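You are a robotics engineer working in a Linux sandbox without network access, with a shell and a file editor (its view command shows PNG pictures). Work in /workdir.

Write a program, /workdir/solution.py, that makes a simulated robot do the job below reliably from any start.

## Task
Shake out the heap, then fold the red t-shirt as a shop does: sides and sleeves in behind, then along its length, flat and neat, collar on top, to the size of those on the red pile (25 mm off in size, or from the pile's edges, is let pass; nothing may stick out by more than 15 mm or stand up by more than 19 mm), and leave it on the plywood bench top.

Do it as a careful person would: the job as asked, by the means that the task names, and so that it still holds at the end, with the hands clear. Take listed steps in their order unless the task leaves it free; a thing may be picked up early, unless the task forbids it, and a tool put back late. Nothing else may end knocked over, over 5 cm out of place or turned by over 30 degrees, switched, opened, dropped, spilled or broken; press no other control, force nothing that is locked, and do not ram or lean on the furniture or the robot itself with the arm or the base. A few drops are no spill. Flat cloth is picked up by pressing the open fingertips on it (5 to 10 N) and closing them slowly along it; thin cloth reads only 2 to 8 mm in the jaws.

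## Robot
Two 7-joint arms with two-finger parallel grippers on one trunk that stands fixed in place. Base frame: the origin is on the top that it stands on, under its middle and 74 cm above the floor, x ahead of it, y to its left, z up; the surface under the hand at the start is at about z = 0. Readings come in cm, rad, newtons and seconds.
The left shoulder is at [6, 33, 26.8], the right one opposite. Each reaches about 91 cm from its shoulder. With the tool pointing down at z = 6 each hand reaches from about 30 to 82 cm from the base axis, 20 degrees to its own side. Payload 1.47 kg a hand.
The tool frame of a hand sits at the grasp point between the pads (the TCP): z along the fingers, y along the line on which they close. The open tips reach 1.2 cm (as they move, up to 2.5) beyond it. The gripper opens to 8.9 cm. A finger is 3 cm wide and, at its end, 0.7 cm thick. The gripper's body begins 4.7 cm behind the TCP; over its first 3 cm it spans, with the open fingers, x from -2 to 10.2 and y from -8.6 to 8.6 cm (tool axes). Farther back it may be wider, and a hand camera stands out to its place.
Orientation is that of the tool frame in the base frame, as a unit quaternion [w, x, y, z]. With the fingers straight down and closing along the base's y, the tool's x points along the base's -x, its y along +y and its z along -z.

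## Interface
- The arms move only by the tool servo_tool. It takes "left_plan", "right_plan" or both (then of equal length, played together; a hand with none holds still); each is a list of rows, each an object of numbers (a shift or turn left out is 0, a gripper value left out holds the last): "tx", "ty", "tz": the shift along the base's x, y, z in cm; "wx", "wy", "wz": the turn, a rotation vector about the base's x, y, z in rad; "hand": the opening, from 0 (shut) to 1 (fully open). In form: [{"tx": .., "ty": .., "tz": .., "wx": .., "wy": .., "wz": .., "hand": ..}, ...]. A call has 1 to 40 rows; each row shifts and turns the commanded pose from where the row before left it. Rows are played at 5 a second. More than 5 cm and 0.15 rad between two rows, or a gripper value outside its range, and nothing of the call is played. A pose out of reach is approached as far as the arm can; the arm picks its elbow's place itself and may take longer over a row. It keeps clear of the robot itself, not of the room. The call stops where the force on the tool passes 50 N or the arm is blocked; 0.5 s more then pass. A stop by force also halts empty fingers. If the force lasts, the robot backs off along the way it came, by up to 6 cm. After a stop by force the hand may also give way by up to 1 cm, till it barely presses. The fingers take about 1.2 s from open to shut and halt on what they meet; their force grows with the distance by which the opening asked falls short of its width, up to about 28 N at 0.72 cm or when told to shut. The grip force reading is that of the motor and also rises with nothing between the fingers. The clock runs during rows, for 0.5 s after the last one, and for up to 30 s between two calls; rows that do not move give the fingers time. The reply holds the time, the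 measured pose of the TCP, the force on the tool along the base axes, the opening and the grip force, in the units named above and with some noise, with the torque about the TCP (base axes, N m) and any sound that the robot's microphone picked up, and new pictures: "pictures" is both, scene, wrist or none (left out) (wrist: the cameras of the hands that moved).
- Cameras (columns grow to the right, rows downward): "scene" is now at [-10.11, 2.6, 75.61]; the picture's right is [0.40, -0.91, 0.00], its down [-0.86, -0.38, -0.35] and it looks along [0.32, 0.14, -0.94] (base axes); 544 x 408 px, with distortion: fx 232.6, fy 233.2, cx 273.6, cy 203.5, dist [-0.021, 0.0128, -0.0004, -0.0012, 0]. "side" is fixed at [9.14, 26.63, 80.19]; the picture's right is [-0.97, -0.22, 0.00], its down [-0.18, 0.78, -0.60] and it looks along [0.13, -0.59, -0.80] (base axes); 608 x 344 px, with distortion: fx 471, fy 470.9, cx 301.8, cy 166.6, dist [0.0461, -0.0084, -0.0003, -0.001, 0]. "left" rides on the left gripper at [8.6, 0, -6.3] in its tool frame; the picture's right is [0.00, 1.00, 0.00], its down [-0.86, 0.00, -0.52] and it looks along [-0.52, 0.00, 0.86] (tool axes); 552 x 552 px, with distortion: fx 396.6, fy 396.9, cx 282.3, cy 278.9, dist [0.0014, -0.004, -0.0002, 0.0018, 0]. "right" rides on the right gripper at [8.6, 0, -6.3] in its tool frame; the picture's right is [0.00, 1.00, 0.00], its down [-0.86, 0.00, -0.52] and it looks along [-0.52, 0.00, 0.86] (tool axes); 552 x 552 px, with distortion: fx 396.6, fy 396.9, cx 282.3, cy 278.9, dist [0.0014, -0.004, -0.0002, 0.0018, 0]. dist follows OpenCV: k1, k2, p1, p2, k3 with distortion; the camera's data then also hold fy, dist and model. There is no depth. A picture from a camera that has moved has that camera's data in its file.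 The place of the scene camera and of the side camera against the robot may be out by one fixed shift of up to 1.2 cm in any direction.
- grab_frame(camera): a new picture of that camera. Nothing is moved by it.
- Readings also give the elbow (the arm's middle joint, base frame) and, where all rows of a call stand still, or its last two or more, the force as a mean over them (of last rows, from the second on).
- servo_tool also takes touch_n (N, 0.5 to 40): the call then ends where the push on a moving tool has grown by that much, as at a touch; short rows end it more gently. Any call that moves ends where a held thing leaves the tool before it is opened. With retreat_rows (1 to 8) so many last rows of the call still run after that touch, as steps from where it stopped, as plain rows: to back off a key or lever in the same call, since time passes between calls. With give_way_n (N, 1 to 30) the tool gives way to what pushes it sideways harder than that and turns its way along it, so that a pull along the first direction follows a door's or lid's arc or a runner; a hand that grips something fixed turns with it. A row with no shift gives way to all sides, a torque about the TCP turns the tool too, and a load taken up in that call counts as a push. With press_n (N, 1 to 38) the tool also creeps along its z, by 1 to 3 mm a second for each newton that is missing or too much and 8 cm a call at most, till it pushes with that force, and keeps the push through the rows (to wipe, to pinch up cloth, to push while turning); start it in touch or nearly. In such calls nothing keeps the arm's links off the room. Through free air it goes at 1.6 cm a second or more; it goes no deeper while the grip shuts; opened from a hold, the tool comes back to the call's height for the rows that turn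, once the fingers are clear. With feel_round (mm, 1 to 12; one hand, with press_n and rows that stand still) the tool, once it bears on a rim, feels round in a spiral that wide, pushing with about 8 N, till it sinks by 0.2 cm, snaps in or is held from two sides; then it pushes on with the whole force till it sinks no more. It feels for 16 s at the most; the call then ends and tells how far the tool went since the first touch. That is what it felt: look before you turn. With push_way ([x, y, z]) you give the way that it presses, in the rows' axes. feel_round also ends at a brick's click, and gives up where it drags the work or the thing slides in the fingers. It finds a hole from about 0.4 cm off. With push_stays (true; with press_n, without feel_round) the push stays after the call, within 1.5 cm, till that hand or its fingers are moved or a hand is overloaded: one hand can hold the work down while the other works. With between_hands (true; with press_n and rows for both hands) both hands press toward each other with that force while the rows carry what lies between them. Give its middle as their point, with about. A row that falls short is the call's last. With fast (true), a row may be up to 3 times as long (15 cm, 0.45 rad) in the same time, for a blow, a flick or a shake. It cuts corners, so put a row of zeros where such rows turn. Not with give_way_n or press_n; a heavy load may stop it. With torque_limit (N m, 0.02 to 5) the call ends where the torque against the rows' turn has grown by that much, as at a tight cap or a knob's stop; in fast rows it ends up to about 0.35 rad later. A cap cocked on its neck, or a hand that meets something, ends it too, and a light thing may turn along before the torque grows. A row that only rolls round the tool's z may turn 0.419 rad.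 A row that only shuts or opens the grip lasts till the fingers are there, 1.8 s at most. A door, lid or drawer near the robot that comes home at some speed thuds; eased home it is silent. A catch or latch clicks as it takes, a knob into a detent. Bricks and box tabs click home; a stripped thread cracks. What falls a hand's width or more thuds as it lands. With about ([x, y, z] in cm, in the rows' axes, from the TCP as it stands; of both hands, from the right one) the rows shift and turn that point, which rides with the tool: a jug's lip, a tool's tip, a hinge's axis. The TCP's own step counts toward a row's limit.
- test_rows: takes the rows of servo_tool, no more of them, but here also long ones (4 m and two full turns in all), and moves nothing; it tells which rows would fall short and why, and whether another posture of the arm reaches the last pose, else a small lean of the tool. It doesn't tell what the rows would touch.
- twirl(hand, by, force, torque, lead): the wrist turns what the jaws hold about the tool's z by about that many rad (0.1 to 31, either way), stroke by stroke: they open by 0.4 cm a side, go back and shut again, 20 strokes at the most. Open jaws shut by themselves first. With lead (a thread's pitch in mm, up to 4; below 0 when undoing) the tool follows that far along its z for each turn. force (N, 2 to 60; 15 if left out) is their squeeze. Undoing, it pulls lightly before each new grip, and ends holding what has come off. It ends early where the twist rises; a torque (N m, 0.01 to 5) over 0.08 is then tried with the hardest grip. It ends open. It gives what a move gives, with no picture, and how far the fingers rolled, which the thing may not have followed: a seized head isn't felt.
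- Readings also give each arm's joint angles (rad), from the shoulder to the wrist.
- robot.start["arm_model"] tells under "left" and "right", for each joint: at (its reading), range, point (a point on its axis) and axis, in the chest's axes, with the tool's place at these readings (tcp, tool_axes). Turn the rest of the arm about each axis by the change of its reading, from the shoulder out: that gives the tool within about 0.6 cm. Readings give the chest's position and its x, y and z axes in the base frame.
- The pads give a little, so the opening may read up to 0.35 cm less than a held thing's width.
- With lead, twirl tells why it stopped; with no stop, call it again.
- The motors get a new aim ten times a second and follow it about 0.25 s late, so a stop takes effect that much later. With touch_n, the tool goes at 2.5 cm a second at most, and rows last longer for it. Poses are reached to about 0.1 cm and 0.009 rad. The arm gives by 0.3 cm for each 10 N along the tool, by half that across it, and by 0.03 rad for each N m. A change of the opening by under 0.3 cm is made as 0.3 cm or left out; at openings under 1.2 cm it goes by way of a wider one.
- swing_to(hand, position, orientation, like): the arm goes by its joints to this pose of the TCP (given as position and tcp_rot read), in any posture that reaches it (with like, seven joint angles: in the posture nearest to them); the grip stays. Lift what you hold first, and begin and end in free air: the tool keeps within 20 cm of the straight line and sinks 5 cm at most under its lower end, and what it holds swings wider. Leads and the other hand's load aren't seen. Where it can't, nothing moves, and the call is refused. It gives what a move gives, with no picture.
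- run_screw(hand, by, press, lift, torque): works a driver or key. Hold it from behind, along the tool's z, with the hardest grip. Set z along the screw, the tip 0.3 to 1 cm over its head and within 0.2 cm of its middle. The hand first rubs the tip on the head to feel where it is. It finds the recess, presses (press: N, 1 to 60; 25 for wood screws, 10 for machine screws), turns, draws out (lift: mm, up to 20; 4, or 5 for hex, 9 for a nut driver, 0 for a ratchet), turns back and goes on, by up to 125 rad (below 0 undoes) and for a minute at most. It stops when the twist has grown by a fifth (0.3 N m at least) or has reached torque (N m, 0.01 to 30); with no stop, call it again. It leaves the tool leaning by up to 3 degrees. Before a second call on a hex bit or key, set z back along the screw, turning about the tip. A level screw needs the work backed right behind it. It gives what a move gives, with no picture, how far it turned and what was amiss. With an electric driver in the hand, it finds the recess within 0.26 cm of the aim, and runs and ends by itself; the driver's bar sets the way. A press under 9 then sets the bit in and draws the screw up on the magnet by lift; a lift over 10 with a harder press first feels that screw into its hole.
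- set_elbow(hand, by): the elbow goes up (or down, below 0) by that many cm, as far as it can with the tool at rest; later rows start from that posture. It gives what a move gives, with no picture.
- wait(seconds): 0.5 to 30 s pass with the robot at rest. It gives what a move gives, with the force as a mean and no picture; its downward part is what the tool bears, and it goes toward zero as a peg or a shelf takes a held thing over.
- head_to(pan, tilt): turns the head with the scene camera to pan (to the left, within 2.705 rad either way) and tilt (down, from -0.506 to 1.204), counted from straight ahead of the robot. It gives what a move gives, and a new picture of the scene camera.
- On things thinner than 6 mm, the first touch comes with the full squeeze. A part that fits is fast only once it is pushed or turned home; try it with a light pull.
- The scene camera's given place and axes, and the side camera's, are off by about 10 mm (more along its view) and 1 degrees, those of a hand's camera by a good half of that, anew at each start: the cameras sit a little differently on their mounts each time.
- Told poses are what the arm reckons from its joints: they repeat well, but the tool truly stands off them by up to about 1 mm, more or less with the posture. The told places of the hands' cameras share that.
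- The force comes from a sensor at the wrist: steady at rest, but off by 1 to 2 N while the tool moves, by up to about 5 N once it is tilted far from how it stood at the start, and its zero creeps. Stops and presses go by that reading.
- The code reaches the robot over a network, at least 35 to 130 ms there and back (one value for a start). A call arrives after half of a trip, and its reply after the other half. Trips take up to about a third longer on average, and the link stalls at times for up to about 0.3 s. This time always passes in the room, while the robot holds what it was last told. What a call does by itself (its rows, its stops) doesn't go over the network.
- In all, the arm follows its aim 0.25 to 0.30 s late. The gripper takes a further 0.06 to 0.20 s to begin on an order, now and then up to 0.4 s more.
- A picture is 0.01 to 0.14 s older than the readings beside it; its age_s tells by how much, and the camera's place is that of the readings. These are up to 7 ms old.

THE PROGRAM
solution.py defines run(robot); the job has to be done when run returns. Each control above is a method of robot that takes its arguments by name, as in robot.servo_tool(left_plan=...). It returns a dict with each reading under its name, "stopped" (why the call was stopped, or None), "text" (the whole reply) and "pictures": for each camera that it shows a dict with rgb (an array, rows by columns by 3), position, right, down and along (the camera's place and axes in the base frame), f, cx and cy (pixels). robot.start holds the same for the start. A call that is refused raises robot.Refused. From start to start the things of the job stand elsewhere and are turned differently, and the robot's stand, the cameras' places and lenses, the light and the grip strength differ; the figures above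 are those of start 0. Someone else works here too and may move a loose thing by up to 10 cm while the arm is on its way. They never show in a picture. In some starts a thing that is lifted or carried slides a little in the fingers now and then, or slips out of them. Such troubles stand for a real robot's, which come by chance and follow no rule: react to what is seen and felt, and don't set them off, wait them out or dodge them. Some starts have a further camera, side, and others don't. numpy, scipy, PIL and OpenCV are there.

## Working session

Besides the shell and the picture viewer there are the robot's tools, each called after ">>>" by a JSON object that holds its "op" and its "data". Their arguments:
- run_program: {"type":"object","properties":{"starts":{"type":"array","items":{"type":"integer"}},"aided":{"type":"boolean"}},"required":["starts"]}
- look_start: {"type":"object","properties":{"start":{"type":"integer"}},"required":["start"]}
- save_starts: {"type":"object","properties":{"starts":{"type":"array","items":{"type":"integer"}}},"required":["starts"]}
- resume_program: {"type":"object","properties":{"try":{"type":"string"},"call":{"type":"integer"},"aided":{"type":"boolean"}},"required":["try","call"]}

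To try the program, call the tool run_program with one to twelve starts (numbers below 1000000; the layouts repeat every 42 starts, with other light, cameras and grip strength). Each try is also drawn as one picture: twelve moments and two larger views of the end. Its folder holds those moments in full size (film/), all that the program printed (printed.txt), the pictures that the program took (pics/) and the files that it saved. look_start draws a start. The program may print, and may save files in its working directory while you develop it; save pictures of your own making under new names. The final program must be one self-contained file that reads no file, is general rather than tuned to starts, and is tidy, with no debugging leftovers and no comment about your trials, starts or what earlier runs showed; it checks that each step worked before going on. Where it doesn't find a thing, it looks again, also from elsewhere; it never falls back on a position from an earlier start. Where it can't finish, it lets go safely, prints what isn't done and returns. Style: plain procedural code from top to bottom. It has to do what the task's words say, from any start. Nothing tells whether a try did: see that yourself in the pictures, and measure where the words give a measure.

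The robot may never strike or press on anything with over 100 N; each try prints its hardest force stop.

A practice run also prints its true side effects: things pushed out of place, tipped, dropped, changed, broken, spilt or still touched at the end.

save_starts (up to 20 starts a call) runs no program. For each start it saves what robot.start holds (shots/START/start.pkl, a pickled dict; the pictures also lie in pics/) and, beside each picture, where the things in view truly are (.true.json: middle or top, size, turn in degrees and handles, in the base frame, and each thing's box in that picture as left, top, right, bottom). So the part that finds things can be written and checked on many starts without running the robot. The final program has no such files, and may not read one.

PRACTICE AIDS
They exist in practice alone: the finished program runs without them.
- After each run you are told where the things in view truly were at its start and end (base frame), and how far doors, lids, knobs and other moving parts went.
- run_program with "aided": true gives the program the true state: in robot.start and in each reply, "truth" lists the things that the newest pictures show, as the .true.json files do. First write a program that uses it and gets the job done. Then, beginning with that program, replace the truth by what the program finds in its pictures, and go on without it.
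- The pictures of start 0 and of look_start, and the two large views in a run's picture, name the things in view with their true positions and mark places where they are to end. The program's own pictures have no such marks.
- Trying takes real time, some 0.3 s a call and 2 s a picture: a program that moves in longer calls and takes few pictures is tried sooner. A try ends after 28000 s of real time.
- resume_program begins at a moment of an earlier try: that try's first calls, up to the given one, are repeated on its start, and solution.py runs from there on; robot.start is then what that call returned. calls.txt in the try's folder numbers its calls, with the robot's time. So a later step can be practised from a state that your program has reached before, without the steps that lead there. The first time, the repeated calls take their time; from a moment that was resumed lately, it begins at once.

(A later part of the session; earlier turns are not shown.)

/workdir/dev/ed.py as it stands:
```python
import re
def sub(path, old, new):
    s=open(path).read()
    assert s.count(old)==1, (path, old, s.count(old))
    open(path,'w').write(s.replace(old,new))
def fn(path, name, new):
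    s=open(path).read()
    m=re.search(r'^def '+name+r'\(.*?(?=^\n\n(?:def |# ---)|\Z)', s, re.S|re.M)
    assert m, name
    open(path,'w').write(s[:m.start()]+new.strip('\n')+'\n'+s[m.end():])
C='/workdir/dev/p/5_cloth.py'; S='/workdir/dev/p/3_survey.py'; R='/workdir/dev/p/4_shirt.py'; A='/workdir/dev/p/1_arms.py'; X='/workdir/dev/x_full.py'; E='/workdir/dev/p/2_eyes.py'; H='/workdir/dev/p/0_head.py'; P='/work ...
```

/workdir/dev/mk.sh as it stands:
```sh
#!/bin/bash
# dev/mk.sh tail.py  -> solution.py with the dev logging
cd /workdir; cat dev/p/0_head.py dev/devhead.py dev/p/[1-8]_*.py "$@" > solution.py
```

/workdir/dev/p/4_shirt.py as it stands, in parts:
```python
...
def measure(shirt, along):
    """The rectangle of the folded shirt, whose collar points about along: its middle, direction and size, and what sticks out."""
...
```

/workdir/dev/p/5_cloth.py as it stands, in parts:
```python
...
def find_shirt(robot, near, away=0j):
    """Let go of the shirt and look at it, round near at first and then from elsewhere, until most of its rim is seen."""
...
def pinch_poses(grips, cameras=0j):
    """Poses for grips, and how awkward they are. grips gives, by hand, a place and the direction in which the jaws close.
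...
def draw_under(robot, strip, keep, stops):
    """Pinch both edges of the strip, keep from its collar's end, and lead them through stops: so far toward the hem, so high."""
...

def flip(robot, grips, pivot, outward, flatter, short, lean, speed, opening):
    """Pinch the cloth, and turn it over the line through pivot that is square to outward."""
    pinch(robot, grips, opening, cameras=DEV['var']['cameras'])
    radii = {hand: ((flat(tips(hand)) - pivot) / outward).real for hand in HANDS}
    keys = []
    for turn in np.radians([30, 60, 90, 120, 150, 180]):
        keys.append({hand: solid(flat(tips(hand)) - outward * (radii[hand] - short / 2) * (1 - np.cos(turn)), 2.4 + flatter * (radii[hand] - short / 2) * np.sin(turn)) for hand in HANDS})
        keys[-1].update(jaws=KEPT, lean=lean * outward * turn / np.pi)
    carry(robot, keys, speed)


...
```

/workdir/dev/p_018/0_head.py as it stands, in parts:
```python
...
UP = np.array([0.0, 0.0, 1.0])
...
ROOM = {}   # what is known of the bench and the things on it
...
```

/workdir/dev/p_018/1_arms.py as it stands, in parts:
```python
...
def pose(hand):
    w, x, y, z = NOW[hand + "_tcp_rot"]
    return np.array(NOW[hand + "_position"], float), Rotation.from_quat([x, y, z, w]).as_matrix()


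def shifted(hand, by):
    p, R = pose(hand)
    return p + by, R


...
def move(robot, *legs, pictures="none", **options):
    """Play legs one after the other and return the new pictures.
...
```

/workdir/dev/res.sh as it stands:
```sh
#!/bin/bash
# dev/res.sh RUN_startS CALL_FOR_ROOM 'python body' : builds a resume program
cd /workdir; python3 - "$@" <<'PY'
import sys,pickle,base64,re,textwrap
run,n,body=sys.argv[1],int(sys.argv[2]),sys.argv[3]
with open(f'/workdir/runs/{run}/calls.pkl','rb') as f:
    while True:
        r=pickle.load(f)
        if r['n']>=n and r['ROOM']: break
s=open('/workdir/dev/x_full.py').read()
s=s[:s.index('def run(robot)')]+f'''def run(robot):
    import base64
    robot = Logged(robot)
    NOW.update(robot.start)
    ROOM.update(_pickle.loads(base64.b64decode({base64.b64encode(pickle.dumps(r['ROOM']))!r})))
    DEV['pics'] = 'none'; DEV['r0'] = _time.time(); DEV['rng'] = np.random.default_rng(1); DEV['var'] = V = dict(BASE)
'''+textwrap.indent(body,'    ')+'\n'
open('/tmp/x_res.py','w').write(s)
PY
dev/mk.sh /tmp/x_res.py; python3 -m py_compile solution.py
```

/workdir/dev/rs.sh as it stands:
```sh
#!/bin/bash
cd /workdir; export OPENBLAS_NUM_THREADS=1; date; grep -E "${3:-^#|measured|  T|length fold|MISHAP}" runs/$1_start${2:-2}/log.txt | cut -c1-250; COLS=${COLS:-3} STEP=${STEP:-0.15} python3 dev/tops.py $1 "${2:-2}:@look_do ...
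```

```bash
cd /workdir; for s in 0 2 13; do echo == $s; grep -A24 "length fold" runs/017_start$s/log.txt | grep -E "  T|carry|    l |    r " | cut -c1-220; done; for r in 018 019 020 021; do echo == $r; grep -E "  T|carry|measured|length fold" runs/${r}_start2/log.txt | cut -c1-220; done
```

```text
== 0
    l [34.23, 0.99, 3.42] F [-0.1, 0.2, 0.1] w 3.48/0.0 q [0.5, 0.3, 0.2, 2.3, 0.2, 0.7, 0.9] el [17, 25, 53] off 2 tilt 13
    r [51.84, 2.14, 3.4] F [-0.3, -0.4, 1.7] w 3.55/0.0 q [0.2, 0.8, 0.5, 1.5, -0.1, 1.1, 0.9] el [30, -25, 43] off 6 tilt 20
    l [34.4, 0.92, 3.02] F [-0.41, 0.49, 6.61] w 0.36/8.9 q [0.5, 0.3, 0.2, 2.3, 0.2, 0.7, 0.9] el [17, 25, 53] off 2 tilt 13
    r [52.01, 2.1, 3.21] F [-0.59, -1.54, 6.47] w 0.19/28.2 q [0.2, 0.8, 0.5, 1.5, -0.1, 1.1, 0.9] el [30, -25, 43] off 6 tilt 20
#78 [ 3703 cpu 13.8] 277.1 11rows carry<fold_length<fold_shirt   
    l [33.29, 23.25, 27.99] F [0.4, 0.4, -0.7] w 0.29/6.1 q [0.4, -0.6, 0.1, 2.4, -0.2, 1.4, 0.5] el [-4, 37, 54] off 1 tilt 13
    r [52.05, 23.42, 26.94] F [-1.4, 0.2, -1.0] w 0.19/27.4 q [0.1, 0.8, 0.9, 1.3, 0.2, 0.8, 0.3] el [29, -26, 44] off 10 tilt 52
    T [[36.9, 10.6, 0.5], [56.8, 11.6, 0.1], [40.0, 25.7, 0.3], [46.5, 26.3, 2.1]] neck [41.8, 32.7, 0.2] open 0.21 top 27.3 box  
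#79 [ 3746 cpu 13.9] 282.3 18rows carry<fold_length<fold_shirt   
    l [35.49, -30.16, 4.76] F [0.4, 0.4, -0.2] w 0.29/6.6 q [1.1, 1.0, 0.2, 1.2, -0.5, 1.0, 1.4] el [18, 9, 39] off 2 tilt 13
    r [54.63, -29.81, 4.36] F [-1.0, 0.4, -0.2] w 0.19/28.0 q [-0.8, 0.7, 0.6, 1.9, 0.3, 1.0, -0.6] el [24, -45, 47] off 9 tilt 39
    T [[37.7, -6.8, 0.2], [55.3, -5.6, 0.2], [43.3, -0.4, 0.2], [48.9, -2.2, 1.8]] neck [43.7, 8.5, 0.2] open 0.28 top 5.9 box [[31.0, 2.2, 1.6], [35.9, -30.2, 1.7], [57.1, -28.5, 3.3], [49.7, 10.5, 0.3]] 
    l [34.91, 4.98, 58.15] F [0.3, -0.1, -0.1] w 3.48/0.2 q [0.3, -0.2, 0.5, 1.2, -0.2, 1.8, 0.8] el [5, 31, 57] off 2 tilt 20
    r [35.03, -27.19, 58.23] F [0.2, 0.6, -0.5] w 3.53/0.2 q [-1.0, -0.7, 0.4, 1.5, 0.5, 1.9, -0.3] el [-2, -19, 52] off 18 tilt 20
    T [[37.7, -6.8, 0.2], [55.3, -5.6, 0.2], [43.3, -0.4, 0.2], [48.9, -2.1, 1.8]] neck [43.7, 8.5, 0.2] open 0.29 top 6.0 box [[31.0, 2.3, 1.5], [36.2, -30.1, 0.8], [57.2, -28.4, 2.2], [49.7, 10.5, 0.3]] 
    r [35.05, -27.31, 58.2] F [-0.3, 0.3, 0.0] w 3.53/0.0 q [-0.3, -0.6, 0.2, 1.6, 0.2, 1.8, -0.0] el [-5, -28, 54] off 8 tilt 20
== 2
    l [30.44, -2.16, 3.41] F [0.3, 0.5, 1.1] w 3.53/0.2 q [0.4, 0.3, 0.5, 2.3, 0.0, 0.7, 0.9] el [18, 25, 53] off 5 tilt 13
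    r [52.45, -2.19, 3.45] F [-0.2, 0.1, -0.1] w 3.48/0.1 q [0.3, 0.8, 0.3, 1.5, -0.0, 1.2, 0.6] el [29, -24, 44] off 4 tilt 20
    l [30.49, -2.19, 3.15] F [-0.33, 0.26, 6.42] w 0.48/4.1 q [0.4, 0.3, 0.5, 2.3, -0.0, 0.7, 0.9] el [18, 25, 53] off 5 tilt 13
    r [52.62, -2.01, 3.19] F [-0.71, 0.03, 6.45] w 0.48/3.3 q [0.3, 0.8, 0.3, 1.5, -0.0, 1.2, 0.6] el [29, -24, 44] off 4 tilt 20
#63 [ 3007 cpu 10.0] 201.0 5rows carry<fold_length<fold_shirt   
    l [30.77, 9.76, 17.09] F [0.3, 0.2, 0.0] w 0.19/27.9 q [0.4, -0.4, 0.4, 2.6, 0.2, 1.0, 0.6] el [-1, 34, 56] off 4 tilt 0
    r [53.69, 9.32, 16.81] F [-0.6, 0.0, -0.7] w 0.24/28.0 q [0.4, 0.6, 0.3, 1.4, 0.0, 1.1, 0.7] el [25, -23, 47] off 4 tilt 13
    T [[36.0, -15.2, 0.3], [45.9, -13.3, 0.1], [35.2, 19.6, 0.1], [50.1, 18.7, 0.5]] neck [41.0, 31.4, 0.2] open 0.36 top 15.9 box  
#64 [ 3104 cpu 10.2] 206.4 19rows carry<fold_length<fold_shirt   
    l [30.66, -45.86, 4.22] F [2.3, 0.8, -0.1] w 0.19/27.8 q [1.0, 1.3, 0.5, 1.0, -0.3, 0.4, 1.2] el [20, 7, 31] off 5 tilt 39
    r [53.53, -47.32, 4.83] F [-0.7, 0.4, 0.5] w 0.24/28.3 q [-0.3, 0.4, 0.0, 2.1, -0.0, 0.6, -0.3] el [21, -38, 52] off 0 tilt 0
    T [[37.1, -34.6, 0.2], [45.4, -32.0, 0.1], [35.5, -25.0, 1.1], [51.4, -26.6, 2.8]] neck [42.8, -14.2, 0.2] open 0.27 top 4.6 box [[30.2, -15.8, 1.1], [31.1, -48.2, 1.7], [56.5, -46.8, 1.7], [56.0, -14.2, 1.0]] 
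    l [32.33, 3.68, 58.57] F [1.2, -0.2, -0.1] w 3.48/0.1 q [-0.2, -0.4, 0.7, 1.3, 0.3, 1.8, 0.6] el [-1, 28, 55] off 9 tilt 20
    r [32.8, -45.24, 58.09] F [-0.1, 0.0, 0.2] w 3.53/0.1 q [-0.4, -0.5, -0.1, 1.6, 0.1, 1.8, -0.4] el [-4, -30, 55] off 3 tilt 20
    T [[37.1, -34.6, 0.2], [45.4, -32.0, 0.1], [35.5, -24.9, 1.1], [51.4, -26.4, 2.8]] neck [42.8, -14.2, 0.2] open 0.28 top 4.6 box [[30.1, -15.9, 1.1], [31.1, -48.4, 1.6], [55.8, -47.8, 2.4], [56.0, -14.3, 1.1]] 
    l [42.96, 30.78, 34.03] F [0.2, -0.2, 0.0] w 3.48/0.1 q [-0.3, -0.4, 0.3, 2.1, 0.1, 1.4, -0.0] el [0, 30, 56] off 4 tilt 0
    r [44.05, -30.19, 32.27] F [-0.1, 0.0, -0.3] w 0.0/20.9 q [-0.1, -0.4, 0.0, 2.2, 0.2, 1.3, -0.9] el [0, -32, 56] off 0 tilt 13
== 13
    l [30.9, -1.99, 3.31] F [0.4, -0.8, -0.8] w 4.49/0.0 q [0.4, 0.3, 0.5, 2.3, 0.0, 0.7, 0.8] el [18, 25, 53] off 4 tilt 13
    r [53.47, -2.3, 3.58] F [-0.3, -0.7, -0.1] w 4.52/0.1 q [0.3, 0.8, 0.3, 1.4, -0.1, 1.2, 0.6] el [30, -25, 43] off 4 tilt 20
    l [30.98, -2.16, 2.95] F [-0.22, -1.34, 6.54] w 0.4/7.9 q [0.4, 0.4, 0.4, 2.3, 0.0, 0.7, 0.8] el [18, 25, 53] off 4 tilt 13
    r [53.69, -2.04, 3.19] F [-0.07, 0.16, 6.45] w 0.36/9.7 q [0.3, 0.8, 0.3, 1.4, -0.1, 1.2, 0.6] el [30, -24, 43] off 4 tilt 20
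#72 [ 3149 cpu 11.2] 237.0 7rows carry<fold_length<fold_shirt   
    l [31.22, 15.11, 21.97] F [0.5, 0.0, -0.7] w 0.4/7.3 q [0.4, -0.6, 0.2, 2.6, 0.1, 1.1, 0.5] el [-5, 36, 54] off 4 tilt 0
    r [54.54, 13.95, 21.77] F [-0.3, -0.6, -1.0] w 0.26/7.2 q [0.4, 0.6, 0.4, 1.4, 0.0, 1.0, 0.7] el [24, -23, 48] off 4 tilt 20
    T [[41.6, -0.3, 0.4], [44.9, 0.9, 0.2], [39.2, 17.7, 0.1], [49.1, 20.3, 1.6]] neck [41.5, 33.1, 0.2] open 0.29 top 20.9 box  
#73 [ 3215 cpu 11.3] 240.9 16rows carry<fold_length<fold_shirt   
    l [30.15, -35.65, 4.78] F [0.4, 0.1, -0.6] w 0.4/6.9 q [1.1, 1.0, 0.4, 1.1, -0.6, 1.0, 1.5] el [18, 8, 37] off 4 tilt 13
    r [54.19, -36.28, 4.72] F [-0.1, 0.2, 0.1] w 0.26/7.2 q [-0.2, 0.4, 0.0, 2.2, 0.3, 0.7, -0.4] el [21, -36, 52] off 0 tilt 13
    T [[40.8, -17.7, 0.4], [44.6, -15.0, 0.2], [39.7, -13.5, 2.1], [48.5, -13.2, 3.2]] neck [42.3, -0.3, 0.2] open 0.28 top 4.7 box [[29.4, -4.3, 1.8], [29.5, -36.1, 2.0], [57.5, -35.9, 2.1], [54.5, -2.9, 0.4]] 
    l [33.27, 5.11, 58.21] F [0.0, 0.3, -0.2] w 3.46/0.0 q [0.1, -0.3, 0.7, 1.3, -0.1, 1.8, 0.7] el [2, 30, 56] off 5 tilt 20
    r [33.94, -36.41, 58.02] F [0.0, -0.1, -0.1] w 3.46/0.1 q [-0.1, -0.5, -0.1, 1.6, 0.2, 1.9, -0.7] el [-5, -32, 55] off 3 tilt 20
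    T [[40.8, -17.7, 0.4], [44.6, -15.0, 0.2], [39.7, -13.3, 2.1], [48.5, -13.1, 3.2]] neck [42.4, -0.3, 0.2] open 0.29 top 4.7 box [[29.4, -4.2, 1.6], [29.6, -36.7, 1.1], [57.7, -36.3, 2.8], [54.5, -2.9, 0.3]] 
    l [42.95, 30.95, 33.98] F [0.2, -0.2, -0.4] w 3.46/0.1 q [-0.0, -0.4, 0.0, 2.1, 0.0, 1.4, 0.0] el [0, 33, 56] off 1 tilt 0
    r [43.25, -17.88, 32.26] F [-0.3, -0.6, -0.2] w 0.0/22.7 q [0.1, -0.3, 0.2, 2.1, 0.3, 1.3, -0.9] el [2, -33, 56] off 2 tilt 13
== 018
    T [[32.4, -39.0, 0.9], [54.5, -31.3, 1.7], [46.6, 21.4, 1.4], [23.1, 11.6, 0.1]] neck [51.6, 27.1, 0.2] open 0.69 top 4.9 box  
#3 [   66 cpu 1.2] 180.4 20rows carry<fold_sides   
#4 [   88 cpu 1.2] 183.8 10rows carry<fold_sides   
#5 [  107 cpu 1.3] 186.7 11rows carry<fold_sides   
    T [[33.7, -35.3, 0.2], [46.2, -32.0, 0.1], [36.5, 20.0, 0.1], [47.8, 19.3, 0.5]] neck [39.6, 32.4, 0.2] open 0.53 top 2.4 box [[26.9, 30.7, 1.3], [26.7, -35.1, 1.2], [55.3, -32.7, 0.4], [54.2, 32.0, 0.6]] 
  measured [67.7 27.7  1.2] turn 89.9 spreads [[-1.6, -0.7, 1.1, 1.7], [-0.5, -0.3, 0.8, 1.0], [-0.2, -0.2, 0.7, 1.2], [-0.6, -0.2, 0.2, 0.6]]
  length fold left [41.1 -2.3j 41.1+25.7j] 62.9 31.0
#9 [  246 cpu 1.7] 206.5 26rows carry<fold_length   
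    T [[25.7, -7.6, 1.2], [59.8, -7.4, 0.2], [47.9, -7.5, 0.5], [41.0, -10.4, 0.6]] neck [41.5, -2.1, 0.2] open 0.36 top 3.8 box [[23.6, -6.2, 1.8], [29.0, -37.6, 2.5], [55.7, -36.9, 2.0], [63.0, -6.3, 2.1]] 
  measured [37.3 36.2  2.7] turn 88.0 spreads [[-3.1, -2.2, 1.1, 1.8], [-2.0, -1.2, 1.4, 1.7], [-5.3, -4.3, 1.1, 1.6], [-3.1, -2.6, 2.2, 2.7]]
== 019
    T [[32.4, -39.0, 0.9], [54.5, -31.3, 1.7], [46.6, 21.4, 1.4], [23.1, 11.6, 0.1]] neck [51.6, 27.1, 0.2] open 0.69 top 4.9 box  
#3 [   71 cpu 1.1] 180.3 20rows carry<fold_sides   
#4 [   99 cpu 1.1] 183.8 10rows carry<fold_sides   
#5 [  139 cpu 1.2] 187.6 11rows carry<fold_sides   
    T [[33.9, -35.4, 0.2], [46.1, -32.5, 0.2], [38.4, 20.0, 0.1], [48.0, 19.5, 0.5]] neck [40.7, 32.1, 0.2] open 0.52 top 2.7 box [[27.7, 30.9, 1.4], [27.0, -35.2, 0.7], [55.3, -32.7, 0.5], [53.3, 31.1, 2.1]] 
  measured [67.7 27.4  1.4] turn 89.8 spreads [[-1.3, -0.5, 1.0, 1.5], [-0.5, -0.2, 0.7, 1.0], [-0.5, -0.5, 0.7, 1.4], [-1.5, -0.5, 0.1, 0.4]]
  length fold left (41.2-22.5j) [(-11.0, 13.0), (-4.0, 5.0), (0.0, 2.4)]
#9 [  237 cpu 1.6] 205.1 8rows carry<draw_under<fold_length   
    T [[29.1, -18.1, 0.1], [49.7, -21.3, 0.1], [38.2, 18.4, 0.1], [47.8, 18.1, 0.5]] neck [40.3, 30.6, 0.2] open 0.43 top 3.8 box [[27.4, 29.2, 1.4], [27.3, -22.5, 1.8], [54.6, -22.5, 3.0], [52.9, 29.9, 2.1]] 
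  measured [55.7 27.4  3.8] turn 90.6 spreads [[-45.9, -1.2, 1.2, 1.7], [-0.5, -0.4, 0.4, 0.4], [-0.5, -0.4, 2.2, 3.8], [-1.1, -0.8, 0.6, 0.9]]
  length fold left (41.4-4j) [(np.float64(6.975760448287416), np.float64(11.95844648277843)), (np.float64(19.930744137964048), np.float64(19.930744137964048)), (np.float64(32.88572782764068), np.float64(11.95844648277843
#13 [  349 cpu 2.1] 224.1 15rows carry<draw_under<fold_length   
    T [[29.5, -21.4, 0.1], [49.4, -26.9, 0.1], [37.8, -23.0, 0.1], [48.2, -23.9, 2.6]] neck [41.1, -12.2, 0.2] open 0.29 top 4.8 box [[27.9, -13.6, 1.1], [28.6, -46.1, 1.7], [55.4, -45.1, 3.1], [54.3, -13.2, 1.1]] 
  measured [37.3 28.5  2.6] turn 93.4 spreads [[-8.1, -1.0, 1.3, 1.8], [-0.5, -0.5, 0.2, 0.3], [-1.5, -0.9, 2.3, 2.6], [-0.8, -0.5, 0.3, 0.5]]
== 020
    T [[32.4, -39.0, 0.9], [54.5, -31.3, 1.7], [46.6, 21.4, 1.4], [23.1, 11.6, 0.1]] neck [51.6, 27.1, 0.2] open 0.69 top 4.9 box  
#3 [   69 cpu 0.9] 180.4 20rows carry<fold_sides   
#4 [   95 cpu 1.0] 183.9 10rows carry<fold_sides   
#5 [  122 cpu 1.0] 186.9 11rows carry<fold_sides   
    T [[33.9, -35.4, 0.2], [45.4, -32.5, 0.1], [38.1, 20.0, 0.1], [48.0, 19.5, 0.5]] neck [40.8, 32.0, 0.2] open 0.52 top 2.7 box [[27.8, 30.8, 1.6], [26.6, -35.2, 0.8], [54.1, -34.1, 0.5], [54.0, 30.8, 1.0]] 
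  measured [67.7 27.2  1.4] turn 89.4 spreads [[-1.3, -0.4, 1.0, 1.5], [-0.2, -0.1, 0.8, 0.9], [-0.5, -0.4, 0.6, 1.4], [-1.1, -0.3, 0.4, 0.5]]
  length fold left (41.2-4.5j) [[0.0, 7.6], [-1.0, 15.2], [-0.9, 21.2], [0.4, 26.7], [5.5, 30.3], [12.6, 26.7], [19.1, 20.6], [24.8, 13.9], [29.6, 7.9], [33.8, 4.5], [36.8, 2.4]]
#9 [  234 cpu 1.5] 202.9 11rows carry<draw_under<fold_length   
    T [[29.6, -14.0, 1.0], [60.6, -15.9, 1.6], [46.8, -13.2, 0.1], [39.7, -15.0, 0.4]] neck [41.8, -6.4, 0.2] open 0.36 top 4.3 box [[23.1, -10.5, 0.8], [27.9, -40.9, 1.4], [56.9, -41.9, 0.3], [59.1, -7.9, 1.1]] 
  measured [38.  35.5  2.9] turn 93.9 spreads [[-11.1, -2.3, 1.5, 2.1], [-2.9, -1.8, 0.7, 0.8], [-2.1, -1.6, 1.1, 1.2], [-4.2, -3.3, 2.5, 2.9]]
== 021
    T [[32.4, -39.0, 0.9], [54.5, -31.3, 1.7], [46.6, 21.4, 1.4], [23.1, 11.6, 0.1]] neck [51.6, 27.1, 0.2] open 0.69 top 4.9 box  
#3 [   70 cpu 0.7] 180.4 20rows carry<fold_sides   
#4 [   94 cpu 0.7] 183.9 10rows carry<fold_sides   
#5 [  124 cpu 0.8] 187.6 11rows carry<fold_sides   
    T [[33.3, -35.4, 0.2], [46.9, -31.7, 0.2], [35.9, 20.7, 0.1], [47.8, 19.2, 0.5]] neck [39.6, 32.3, 0.2] open 0.53 top 2.9 box [[27.1, 30.7, 1.3], [27.0, -34.9, 0.5], [55.6, -32.2, 1.3], [54.2, 32.1, 1.0]] 
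  measured [67.6 27.5  1.2] turn 90.0 spreads [[-1.6, -0.5, 1.0, 1.7], [-1.3, -0.6, 0.9, 1.0], [-0.3, -0.3, 0.7, 1.2], [-0.4, -0.0, 0.8, 0.8]]
  length fold left (41.2-4.4j) [[-4.8, 14.7], [-8.0, 22.6], [-1.0, 24.6], [7.0, 24.1], [29.1, 4.5], [33.1, 2.4]]
#9 [  237 cpu 1.1] 203.1 10rows carry<draw_under<fold_length   
    T [[34.6, -17.5, 0.2], [48.4, -12.8, 0.2], [37.4, -11.2, 0.3], [44.9, -12.4, 0.8]] neck [38.9, -2.5, 0.2] open 0.32 top 4.6 box [[24.8, -5.7, 0.7], [27.9, -37.5, 1.2], [56.1, -37.1, 0.6], [56.0, -2.7, 0.1]] 
  measured [37.8 30.6  1.2] turn 92.9 spreads [[-2.7, -1.3, 1.3, 2.0], [-0.5, -0.4, 0.2, 0.3], [-1.1, -0.8, 0.9, 1.2], [-1.4, -1.2, 0.2, 0.3]]
```

```bash
cd /workdir; export OPENBLAS_NUM_THREADS=1; COLS=3 STEP=0.13 python3 dev/tops.py 017 '2:60,65 13:69,74 0:75,80'; cat runs/017_start2/calls.txt | sed -n 55,72p | cut -c1-150
```

```text
55 172.1 s servo_tool
56 175.6 s servo_tool
57 180.6 s servo_tool
58 183.3 s servo_tool
59 186.0 s servo_tool
60 189.2 s servo_tool
61 192.1 s servo_tool
62 198.4 s servo_tool
63 201.0 s servo_tool
64 206.4 s servo_tool
65 211.4 s servo_tool
66 213.9 s servo_tool
67 216.2 s servo_tool
68 218.3 s servo_tool
69 220.8 s servo_tool
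70 222.5 s servo_tool
71 224.8 s servo_tool
72 226.8 s servo_tool
```

View /workdir/dev/t.png

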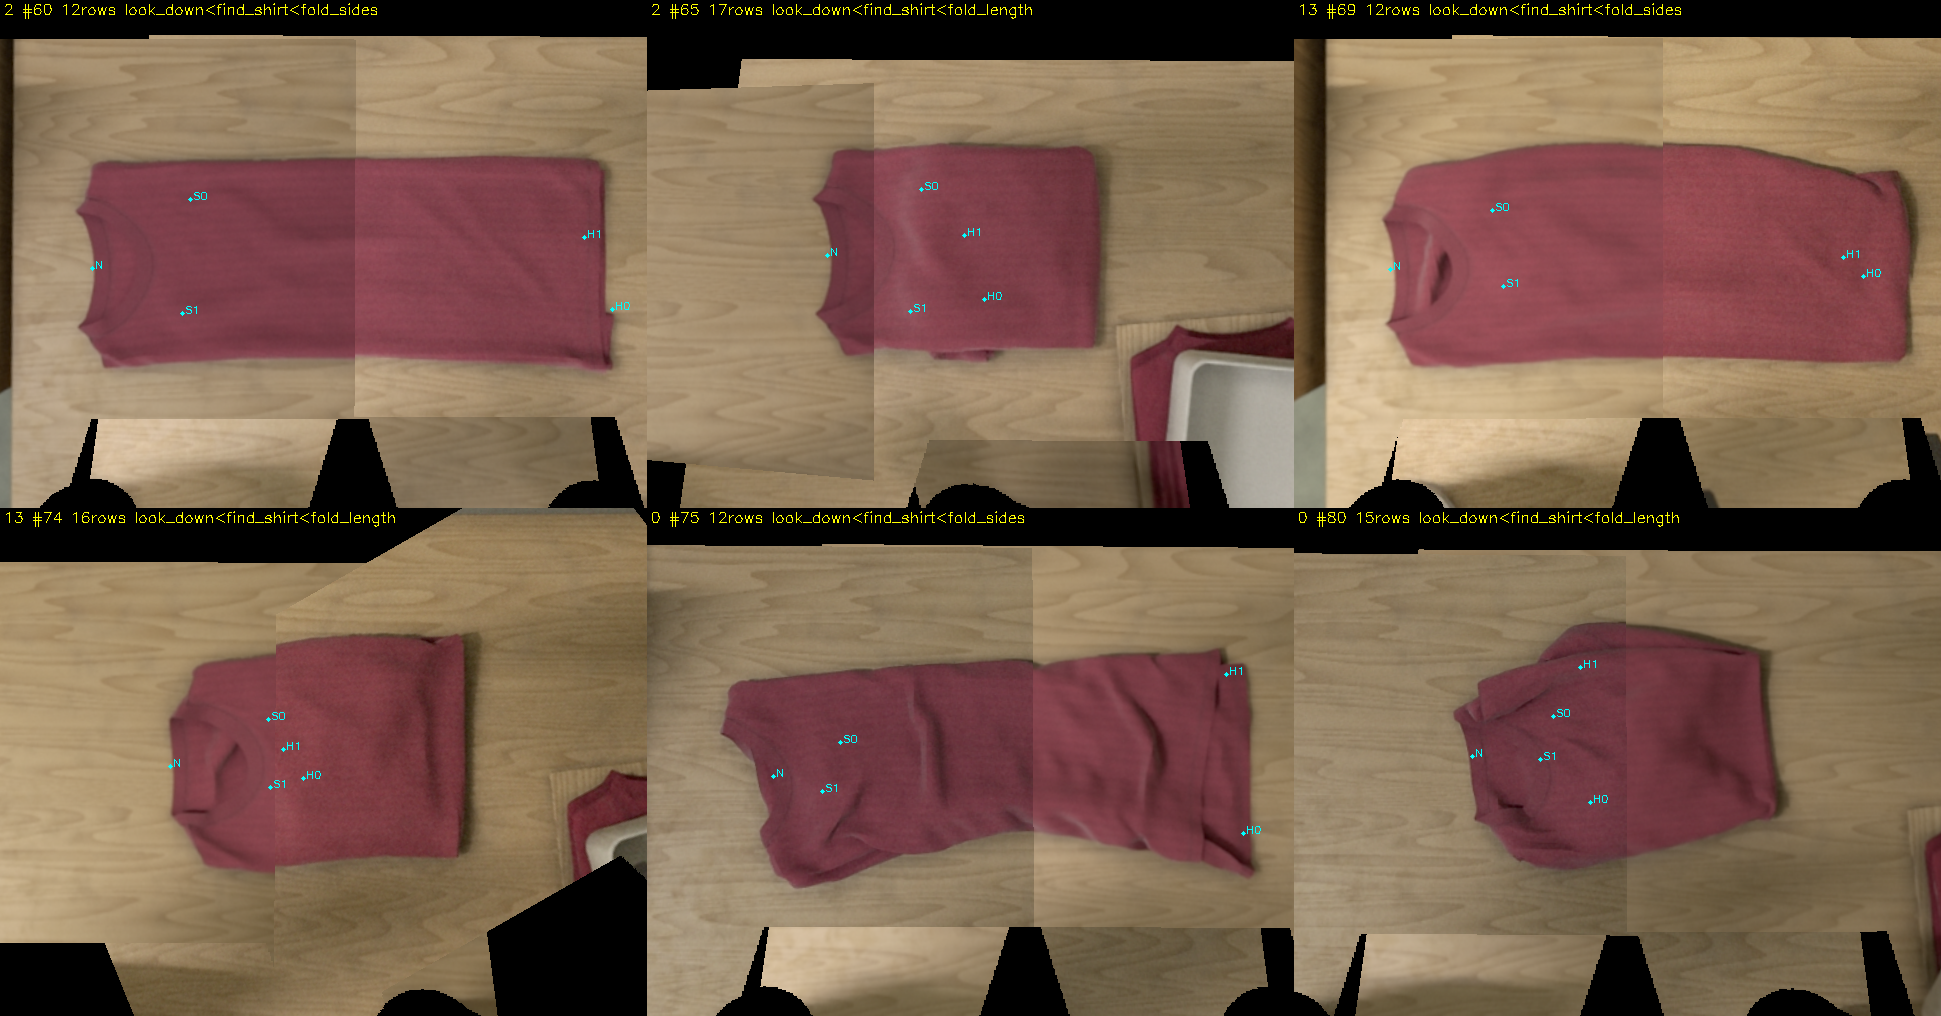

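```bash
cd /workdir; cat dev/devhead.py | head -120; tail -8 runs/021_start2/calls.txt; head -3 runs/021_start2/calls.txt
```

```text
import time as _time, sys as _sys, pickle as _pickle
np.set_printoptions(suppress=True, precision=1, linewidth=200)
DEV = {'n': 0, 'last': {}, 'truth': {}}
def log(*a):
    with open('log.txt', 'a') as f:
        print(*a, file=f)
def truth(name='red t-shirt'):
    for k, v in DEV['truth'].items():
        if k.startswith(name): return v
def _note(r, tag, args=None):
    t = _time.time()
    log(f"#{DEV['n']} [{t-DEV.setdefault('t0',t):5.0f} cpu {_time.process_time():.1f}] {r.get('clock')} {tag} {r.get('stopped') or ''} {'WARN ' + str(DEV['warn']) if DEV.get('warn') else ''} {'SOUND '+str([l for l in r['text'].splitlines() if 'sound' in l or 'heard' in l]) if ('sound' in r['text'] or 'heard' in r['text']) else ''}")
    with open('calls.pkl', 'ab') as f:
        _pickle.dump(dict({k: v for k, v in r.items() if k != 'pictures'}, n=DEV['n'], tag=tag, args=args, pictures={c: {k: v for k, v in p.items() if k != 'rgb'} for c, p in (r.get('pictures') or {}).items()},
                          ROOM=dict(ROOM) if r.get('pictures') else None), f)
    if args and 'carry' in tag and 'left_plan' in args and 'right_plan' in args: log('      yawed', [round(np.degrees(sum(w['wz'] for w in args[h + '_plan']))) for h in HANDS], 'fingers', [np.round(Rotation.from_quat(np.roll(r[h+'_tcp_rot'], -1)).as_matrix()[:2, 2], 1).tolist() for h in HANDS], 'jaws', [round(np.degrees(np.arctan(np.divide(*Rotation.from_quat(np.roll(r[h+'_tcp_rot'], -1)).as_matrix()[1::-1, 1] + 1e-6)))) for h in HANDS])
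    DEV['n'] += 1; DEV['warn'] = {}
    for h in HANDS:
        if h + '_position' not in r: continue
        v = np.r_[r[h + '_joint angles'], r[h + '_grip_width']]
        if h not in DEV['last'] or np.abs(v - DEV['last'][h]).max() > 0.01:
            log(f"    {h[0]} {r[h+'_position']} F {r.get(h+'_mean force', r[h+'_wrist_force'])} w {r[h+'_grip_width']}/{r[h+'_grasp_force']} q {[round(v,1) for v in r[h+'_joint angles']]} el {[round(v) for v in r[h+'_elbow']]} off {np.linalg.norm(posture(h, np.array(r[h+'_position']), Rotation.from_quat(np.roll(r[h+'_tcp_rot'], -1)).as_matrix())[0][2] - r[h+'_elbow']):.0f} tilt {angle(Rotation.from_quat(np.roll(r[h+'_tcp_rot'], -1)).as_matrix()[:,2], -UP):.0f}")
        DEV['last'][h] = v
    if r.get('pictures'):
        for th in r.get('truth', []):
            DEV['truth'][th['name']] = th
            if th['name'] == 'red t-shirt': log('    T', th['own_corners'], 'neck', th['neck'], 'open', th['lies_open'], 'top', th['top_z'], 'box', th.get('corners') if th['lies_open'] < 0.62 and th['top_z'] < 9 else '', {k: v for k, v in th.items() if k not in ('name', 'own_corners', 'neck', 'lies_open', 'top_z', 'box', 'corners', 'centre')} or '')
            if th['name'].startswith('washing') and th['centre'] != DEV.get('basket'):
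                DEV['basket'] = th['centre']; log('    B', th['centre'], th['yaw'], 'tilt', th['tilt'])
class Logged:
    def __init__(s, robot):
        s._r = robot; s.start = robot.start; s.Refused = robot.Refused
        _note(robot.start, 'start')
    def __getattr__(s, name):
        f = getattr(s._r, name)
        def call(**k):
            fr = _sys._getframe(1); names = []
            while fr and fr.f_code.co_name != 'run' and len(names) < 4:
                names.append(fr.f_code.co_name); fr = fr.f_back
            n = len(k.get('left_plan') or k.get('right_plan') or [])
            try: r = f(**k)
            except s.Refused as e:
                log('REFUSED', name, names, e); raise
            _note(r, f"{name if name != 'servo_tool' else str(n)+'rows'} {'<'.join(x for x in names if x != 'move')}", k)
            return r
        return call
def log_plan(hand, depth, short, balls, clash, way):
    v = {'walls': (depth.max(), 0.5), 'short': (short.max(), 2.5), 'clash': (clash, 2)}
    for name, (low, high) in ROOM['boxes'].items():
        d = over(BALL_RADII - np.linalg.norm(over(low - balls) + over(balls - high), axis=-1))[..., 3:].max(0)
        v[f'{name}/{d.argmax()+3}'] = d.max(), 1.0
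    W = DEV.setdefault('warn', {})
    for k, (x, lim) in v.items():
        if x > lim: W[hand[0] + ' ' + k] = max(round(float(x), 1), W.get(hand[0] + ' ' + k, 0))
    if way[1]: W[hand[0] + ' long'] = 1
def log_grip(hand):
    if not truth(): return
    d = np.linalg.norm(np.array(truth()['own_corners']) - tips(hand), axis=1)
    log('  grip', hand, ['H0', 'H1', 'S1', 'S0'][d.argmin()], round(d.min(), 1))
def true_front_up():
    if not truth(): return None
    c = np.array(truth()['own_corners'])
    return np.cross(c[1] - c[0], np.array(truth()['neck']) - c[:2].mean(0))[2] > 0
57 180.4 s servo_tool
58 183.9 s servo_tool
59 187.6 s servo_tool
60 190.7 s servo_tool
61 193.2 s servo_tool
62 199.5 s servo_tool
63 203.1 s servo_tool
64 207.8 s servo_tool
1 3.7 s swing_to
2 7.2 s swing_to
3 9.2 s servo_tool
```

```bash
cd /workdir; export OPENBLAS_NUM_THREADS=1; python3 - <<'E'
exec(open('dev/ed.py').read())
s=open(C).read()
s=s[:s.index('\n\ndef flip(')]
open(C,'w').write(s)
E
tail -5 dev/p/5_cloth.py
cat > /tmp/body.txt <<'E'
strip = measure(find_shirt(robot, 42.0 + 0j), 1j)
keep = ROOM["size"][0] + 1.0
package = draw_under(robot, strip, keep, [(-9.0, 12.0), (-14.0, 13.0), (0.0, 13.0), (22.0, 12.0), (31.0, 4.5), (35.0, 2.4)])
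m, a = package['middle'], package['along']
for u, v in ((5.0, 11.5), (5.0, 4.0), (-16.0, 11.5), (0.0, 11.5)):
    grips = {'right': (m + a * (u - 1j * v), a), 'left': (m + a * (u + 1j * v), a)}
    if v < 8: grips = {'right': (m + a * (u - 1j * v), a)}
    poses = pinch_poses(grips, 1.0)[0]
    move(robot, dict({hand: (p + 7 * UP, R) for hand, (p, R) in poses.items()}, open=dict.fromkeys(grips, 2.0)), dict({hand: (p + 1.0 * UP, R) for hand, (p, R) in poses.items()}, step=3.0))
    move(robot, {"rows": 4}, {hand: pose(hand) for hand in grips}, press_n=12.0, push_way=[0, 0, -1])
    move(robot, dict({hand: shifted(hand, 10 * UP) for hand in grips}, step=4.0), {"rows": 2}, pictures="scene")
E
dev/res.sh 021_start2 5 "$(cat /tmp/body.txt)"
```

```text
    keep = ROOM["size"][0] + DEV['var']['longer']
    hang = strip["length"] - keep - DEV['var']['opening'] / 2
    h, s = hang + DEV['var']['height'], DEV['var']['shift']
    stops = [(-0.6 * s, 0.6 * h), (-s, h - 2.0), (7.0 - s, h), (15.0 - s, h - 0.5), (hang + 9.0 - s, 4.5), (hang + 13.0 - s, 2.4)]
    return draw_under(robot, strip, keep, np.round(stops, 1).tolist())
```

>>> {"op": "resume_program", "data": {"try": "021_start2", "call": 60, "aided": true}}

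```text
start 2: the program crashed; ended at 215 s after 7 calls; force stops 0; side effects: shirt basket was pushed out of place; stage tee is still touched; picture: runs/023_start2/film.png
truly, at the start (base frame, cm): plywood bench top top [34.0, -27.0, 0.0], turned -90.0 degrees; red t-shirt middle [19.4, -11.6, 4.6], its own corners (two of the hem, then the upper outer ends) [[29.2, -15.9, 0.2], [26.0, -14.0, 0.2], [29.0, -7.7, 3.0], [28.9, -9.0, 0.4]], the middle of its top edge [13.5, -9.5, 7.9], 12% lying open; washing basket middle [33.4, 15.3, 4.3], turned 176.0 degrees; folded red t-shirt middle [16.5, -68.6, 3.7], turned -83.0 degrees; folded red t-shirt middle [18.0, -67.3, 1.7], turned -86.0 degrees; shirt board middle [17.2, -68.1, 0.4], turned -84.0 degrees
truly, at the end (base frame, cm): plywood bench top top [34.0, -27.0, 0.0], turned -90.0 degrees; red t-shirt middle [43.2, -24.2, 1.3], its own corners (two of the hem, then the upper outer ends) [[35.7, -28.6, 0.1], [47.8, -26.8, 0.1], [37.9, -14.6, 0.1], [50.5, -17.4, 0.5]], the middle of its top edge [43.3, -3.8, 0.2], 31% lying open
Traceback (most recent call last):
  File "solution.py", line 1271, in run
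    move(robot, {"rows": 4}, {hand: pose(hand) for hand in grips}, press_n=12.0, push_way=[0, 0, -1])
    ~~~~^^^^^^^^^^^^^^^^^^^^^^^^^^^^^^^^^^^^^^^^^^^^^^^^^^^^^^^^^^^^^^^^^^^^^^^^^^^^^^^^^^^^^^^^^^^^^
  File "solution.py", line 382, in move
    NOW.update(robot.servo_tool(**part, **options, fast=fast, pictures=pictures if first + 40 >= count else "none"))
               ~~~~~~~~~~~~~~~~^^^^^^^^^^^^^^^^^^^^^^^^^^^^^^^^^^^^^^^^^^^^^^^^^^^^^^^^^^^^^^^^^^^^^^^^^^^^^^^^^^^^
  File "solution.py", line 91, in call
    try: r = f(**k)
             ~^^^^^
Refused: fast goes without give_way_n and press_n
```

```bash
cd /workdir; dev/rs.sh 023
```

```text
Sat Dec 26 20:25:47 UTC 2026
#0 [    0 cpu 0.4] 190.7 start   
    T [[33.3, -35.4, 0.2], [46.9, -31.7, 0.2], [35.9, 20.7, 0.1], [47.8, 19.2, 0.5]] neck [39.6, 32.3, 0.2] open 0.53 top 2.9 box [[27.1, 30.7, 1.3], [27.0, -34.9, 0.5], [55.6, -32.2, 1.3], [54.2, 32.1, 1.0]] 
#1 [    3 cpu 0.4] 192.4 5rows look_down<find_shirt   
    T [[33.3, -35.4, 0.2], [46.9, -31.7, 0.2], [35.9, 20.7, 0.1], [47.8, 19.2, 0.5]] neck [39.6, 32.3, 0.2] open 0.53 top 2.9 box [[27.1, 30.7, 1.3], [27.0, -34.9, 0.5], [55.6, -32.2, 1.3], [54.2, 32.1, 1.0]] 
  measured [67.7 27.7  1.2] turn 90.0 spreads [[-1.7, -0.7, 1.0, 1.7], [-1.3, -0.5, 0.9, 1.2], [-0.5, -0.5, 0.6, 1.0], [-0.5, -0.0, 0.7, 0.8]]
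  length fold left (41.1-3.9j) [(-9.0, 12.0), (-14.0, 13.0), (0.0, 13.0), (22.0, 12.0), (31.0, 4.5), (35.0, 2.4)]
#2 [   13 cpu 0.6] 195.8 9rows pinch<draw_under   
#3 [   63 cpu 0.6] 202.1 4rows pinch<draw_under   
#4 [   98 cpu 0.8] 206.2 12rows carry<draw_under   
#5 [  115 cpu 0.9] 211.1 17rows look_down<find_shirt<draw_under   
    T [[35.7, -28.6, 0.1], [47.8, -26.8, 0.1], [37.9, -14.6, 0.1], [50.5, -17.4, 0.6]] neck [43.3, -3.8, 0.2] open 0.31 top 4.2 box [[30.5, -4.7, 1.2], [29.6, -39.3, 1.6], [57.1, -39.0, 1.7], [57.6, -5.1, 1.0]] 
  measured [37.8 28.7  2.3] turn 87.7 spreads [[-17.8, -0.8, 1.5, 1.6], [-1.1, -0.5, 0.3, 0.4], [-0.6, -0.2, 1.9, 2.3], [-0.8, -0.6, 0.2, 0.2]]
#6 [  126 cpu 1.0] 214.6 10rows    
```

```bash
cd /workdir; export OPENBLAS_NUM_THREADS=1; cp dev/t.png /tmp/t023.png; tail -3 runs/023_start2/calls.txt
cat > /tmp/body.txt <<'E'
m, a = 43.6 - 21.2j, 1j
for u, v in ((3.0, 11.5), (5.0, 4.0), (-16.0, 11.5), (-2.0, 11.5)):
    grips = {'right': (m + a * (u - 1j * v), a), 'left': (m + a * (u + 1j * v), a)}
    if v < 8: grips = {'right': (m + a * (u - 1j * v), a)}
    poses = pinch_poses(grips, 1.0)[0]
    move(robot, dict({hand: (p + 7 * UP, R) for hand, (p, R) in poses.items()}, open=dict.fromkeys(grips, 2.0)), dict({hand: (p + 0.3 * UP, R) for hand, (p, R) in poses.items()}, step=3.0))
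    move(robot, {"rows": 3, "open": dict.fromkeys(grips, 2.0)}, press_n=12.0, push_way=[0, 0, -1])
    move(robot, dict({hand: shifted(hand, 10 * UP) for hand in grips}, step=4.0), {"rows": 2}, pictures="scene")
find_shirt(robot, m)
E
dev/res.sh 023_start2 5 "$(cat /tmp/body.txt)"
```

```text
64 206.2 s servo_tool
65 211.1 s servo_tool
66 214.6 s servo_tool
```

View /tmp/t023.png

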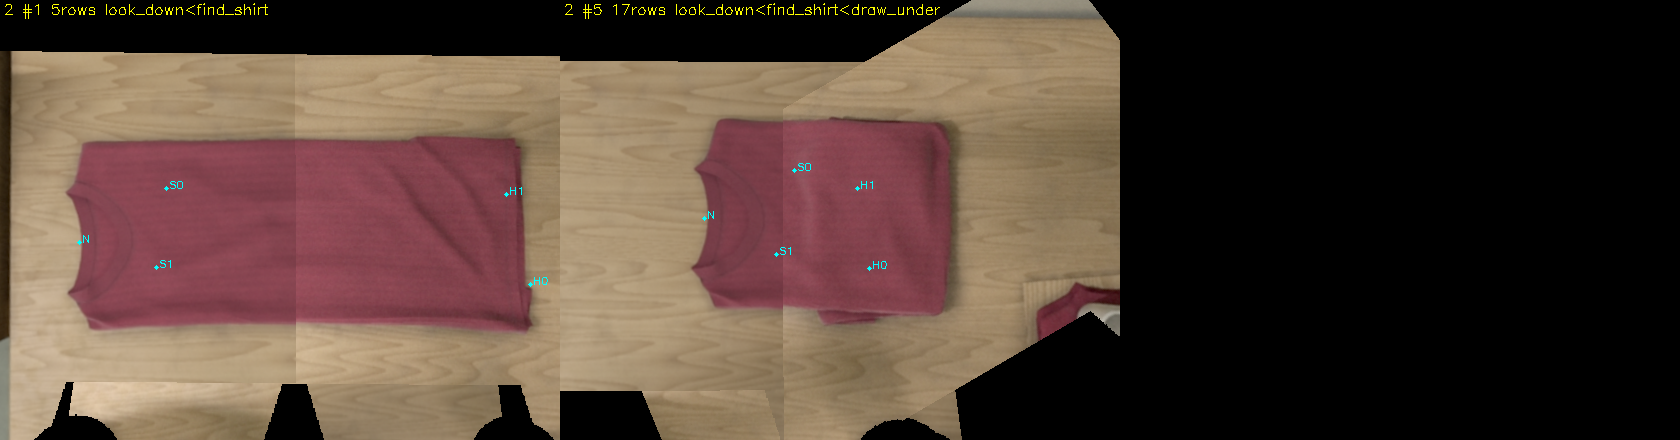

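>>> {"op": "resume_program", "data": {"try": "023_start2", "call": 65, "aided": true}}

```text
start 2: the program ran to its end; ended at 240 s after 14 calls; force stops 0; side effects: shirt basket was pushed out of place; picture: runs/024_start2/film.png
truly, at the start (base frame, cm): plywood bench top top [34.0, -27.0, 0.0], turned -90.0 degrees; red t-shirt middle [19.4, -11.6, 4.6], its own corners (two of the hem, then the upper outer ends) [[29.2, -15.9, 0.2], [26.0, -14.0, 0.2], [29.0, -7.7, 3.0], [28.9, -9.0, 0.4]], the middle of its top edge [13.5, -9.5, 7.9], 12% lying open; washing basket middle [33.4, 15.3, 4.3], turned 176.0 degrees; folded red t-shirt middle [16.5, -68.6, 3.7], turned -83.0 degrees; folded red t-shirt middle [18.0, -67.3, 1.7], turned -86.0 degrees; shirt board middle [17.2, -68.1, 0.4], turned -84.0 degrees
truly, at the end (base frame, cm): plywood bench top top [34.0, -27.0, 0.0], turned -90.0 degrees; red t-shirt middle [43.3, -24.1, 1.2], its own corners (two of the hem, then the upper outer ends) [[35.7, -28.6, 0.2], [47.7, -26.9, 0.1], [38.0, -14.5, 0.1], [50.6, -17.2, 0.5]], the middle of its top edge [43.3, -3.8, 0.2], 31% lying open
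```

```bash
cd /workdir; dev/rs.sh 024
```

```text
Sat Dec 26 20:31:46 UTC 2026
#0 [    0 cpu 0.4] 211.1 start   
    T [[35.7, -28.6, 0.1], [47.8, -26.8, 0.1], [37.9, -14.6, 0.1], [50.5, -17.4, 0.6]] neck [43.3, -3.8, 0.2] open 0.31 top 4.2 box [[30.5, -4.7, 1.2], [29.6, -39.3, 1.6], [57.1, -39.0, 1.7], [57.6, -5.1, 1.0]] 
#1 [   13 cpu 0.4] 214.8 11rows    
#2 [   24 cpu 0.4] 216.1 set_elbow    
#3 [   36 cpu 0.5] 217.3 3rows    
#4 [   47 cpu 0.5] 219.0 5rows    
    T [[35.7, -28.6, 0.1], [47.7, -26.9, 0.1], [37.9, -14.6, 0.1], [50.5, -17.3, 0.5]] neck [43.3, -3.9, 0.2] open 0.31 top 4.1 box [[30.3, -4.8, 1.2], [28.7, -38.3, 0.9], [57.1, -38.8, 1.9], [57.8, -5.2, 1.0]] 
#5 [   52 cpu 0.5] 221.3 8rows   WARN {'l clash': 7.8, 'r clash': 7.8} 
#6 [   64 cpu 0.5] 222.5 3rows   WARN {'l clash': 6.9, 'r clash': 6.9} 
#7 [   72 cpu 0.5] 224.2 5rows   WARN {'l clash': 12.0, 'r clash': 12.0} 
    T [[35.7, -28.6, 0.1], [47.7, -26.9, 0.1], [38.0, -14.5, 0.1], [50.6, -17.2, 0.5]] neck [43.4, -3.8, 0.2] open 0.31 top 4.1 box [[30.4, -4.8, 1.2], [28.7, -38.3, 0.9], [57.1, -38.8, 1.9], [57.8, -5.1, 1.0]] 
#8 [   79 cpu 0.6] 226.7 9rows   WARN {'l clash': 2.6, 'r clash': 2.6} 
#9 [   91 cpu 0.6] 228.0 3rows    
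#10 [  103 cpu 0.6] 229.7 5rows   WARN {'l clash': 5.2, 'r clash': 5.2} 
    T [[35.7, -28.6, 0.1], [47.7, -26.9, 0.1], [38.0, -14.5, 0.1], [50.6, -17.3, 0.5]] neck [43.4, -3.8, 0.2] open 0.32 top 3.8 box [[30.4, -4.8, 1.2], [29.5, -39.2, 1.6], [57.1, -39.1, 1.2], [57.8, -5.1, 1.0]] 
#11 [  112 cpu 0.7] 231.9 8rows    
#12 [  129 cpu 0.7] 233.2 3rows    
#13 [  142 cpu 0.7] 234.9 5rows   WARN {'l clash': 5.2, 'r clash': 5.2} 
    T [[35.7, -28.6, 0.2], [47.7, -26.9, 0.1], [38.0, -14.5, 0.1], [50.6, -17.2, 0.5]] neck [43.3, -3.8, 0.2] open 0.31 top 3.7 box [[30.4, -4.8, 1.2], [28.6, -38.2, 0.8], [57.1, -39.1, 1.2], [57.8, -5.0, 1.0]] 
#14 [  148 cpu 0.8] 239.6 18rows look_down<find_shirt  WARN {'l clash': 8.3, 'r clash': 8.3} 
    T [[35.7, -28.6, 0.2], [47.7, -26.9, 0.1], [38.0, -14.5, 0.1], [50.6, -17.2, 0.5]] neck [43.3, -3.8, 0.2] open 0.31 top 3.7 box [[30.4, -4.8, 1.2], [28.6, -38.2, 0.8], [57.1, -39.1, 1.2], [57.8, -5.0, 1.0]] 
```

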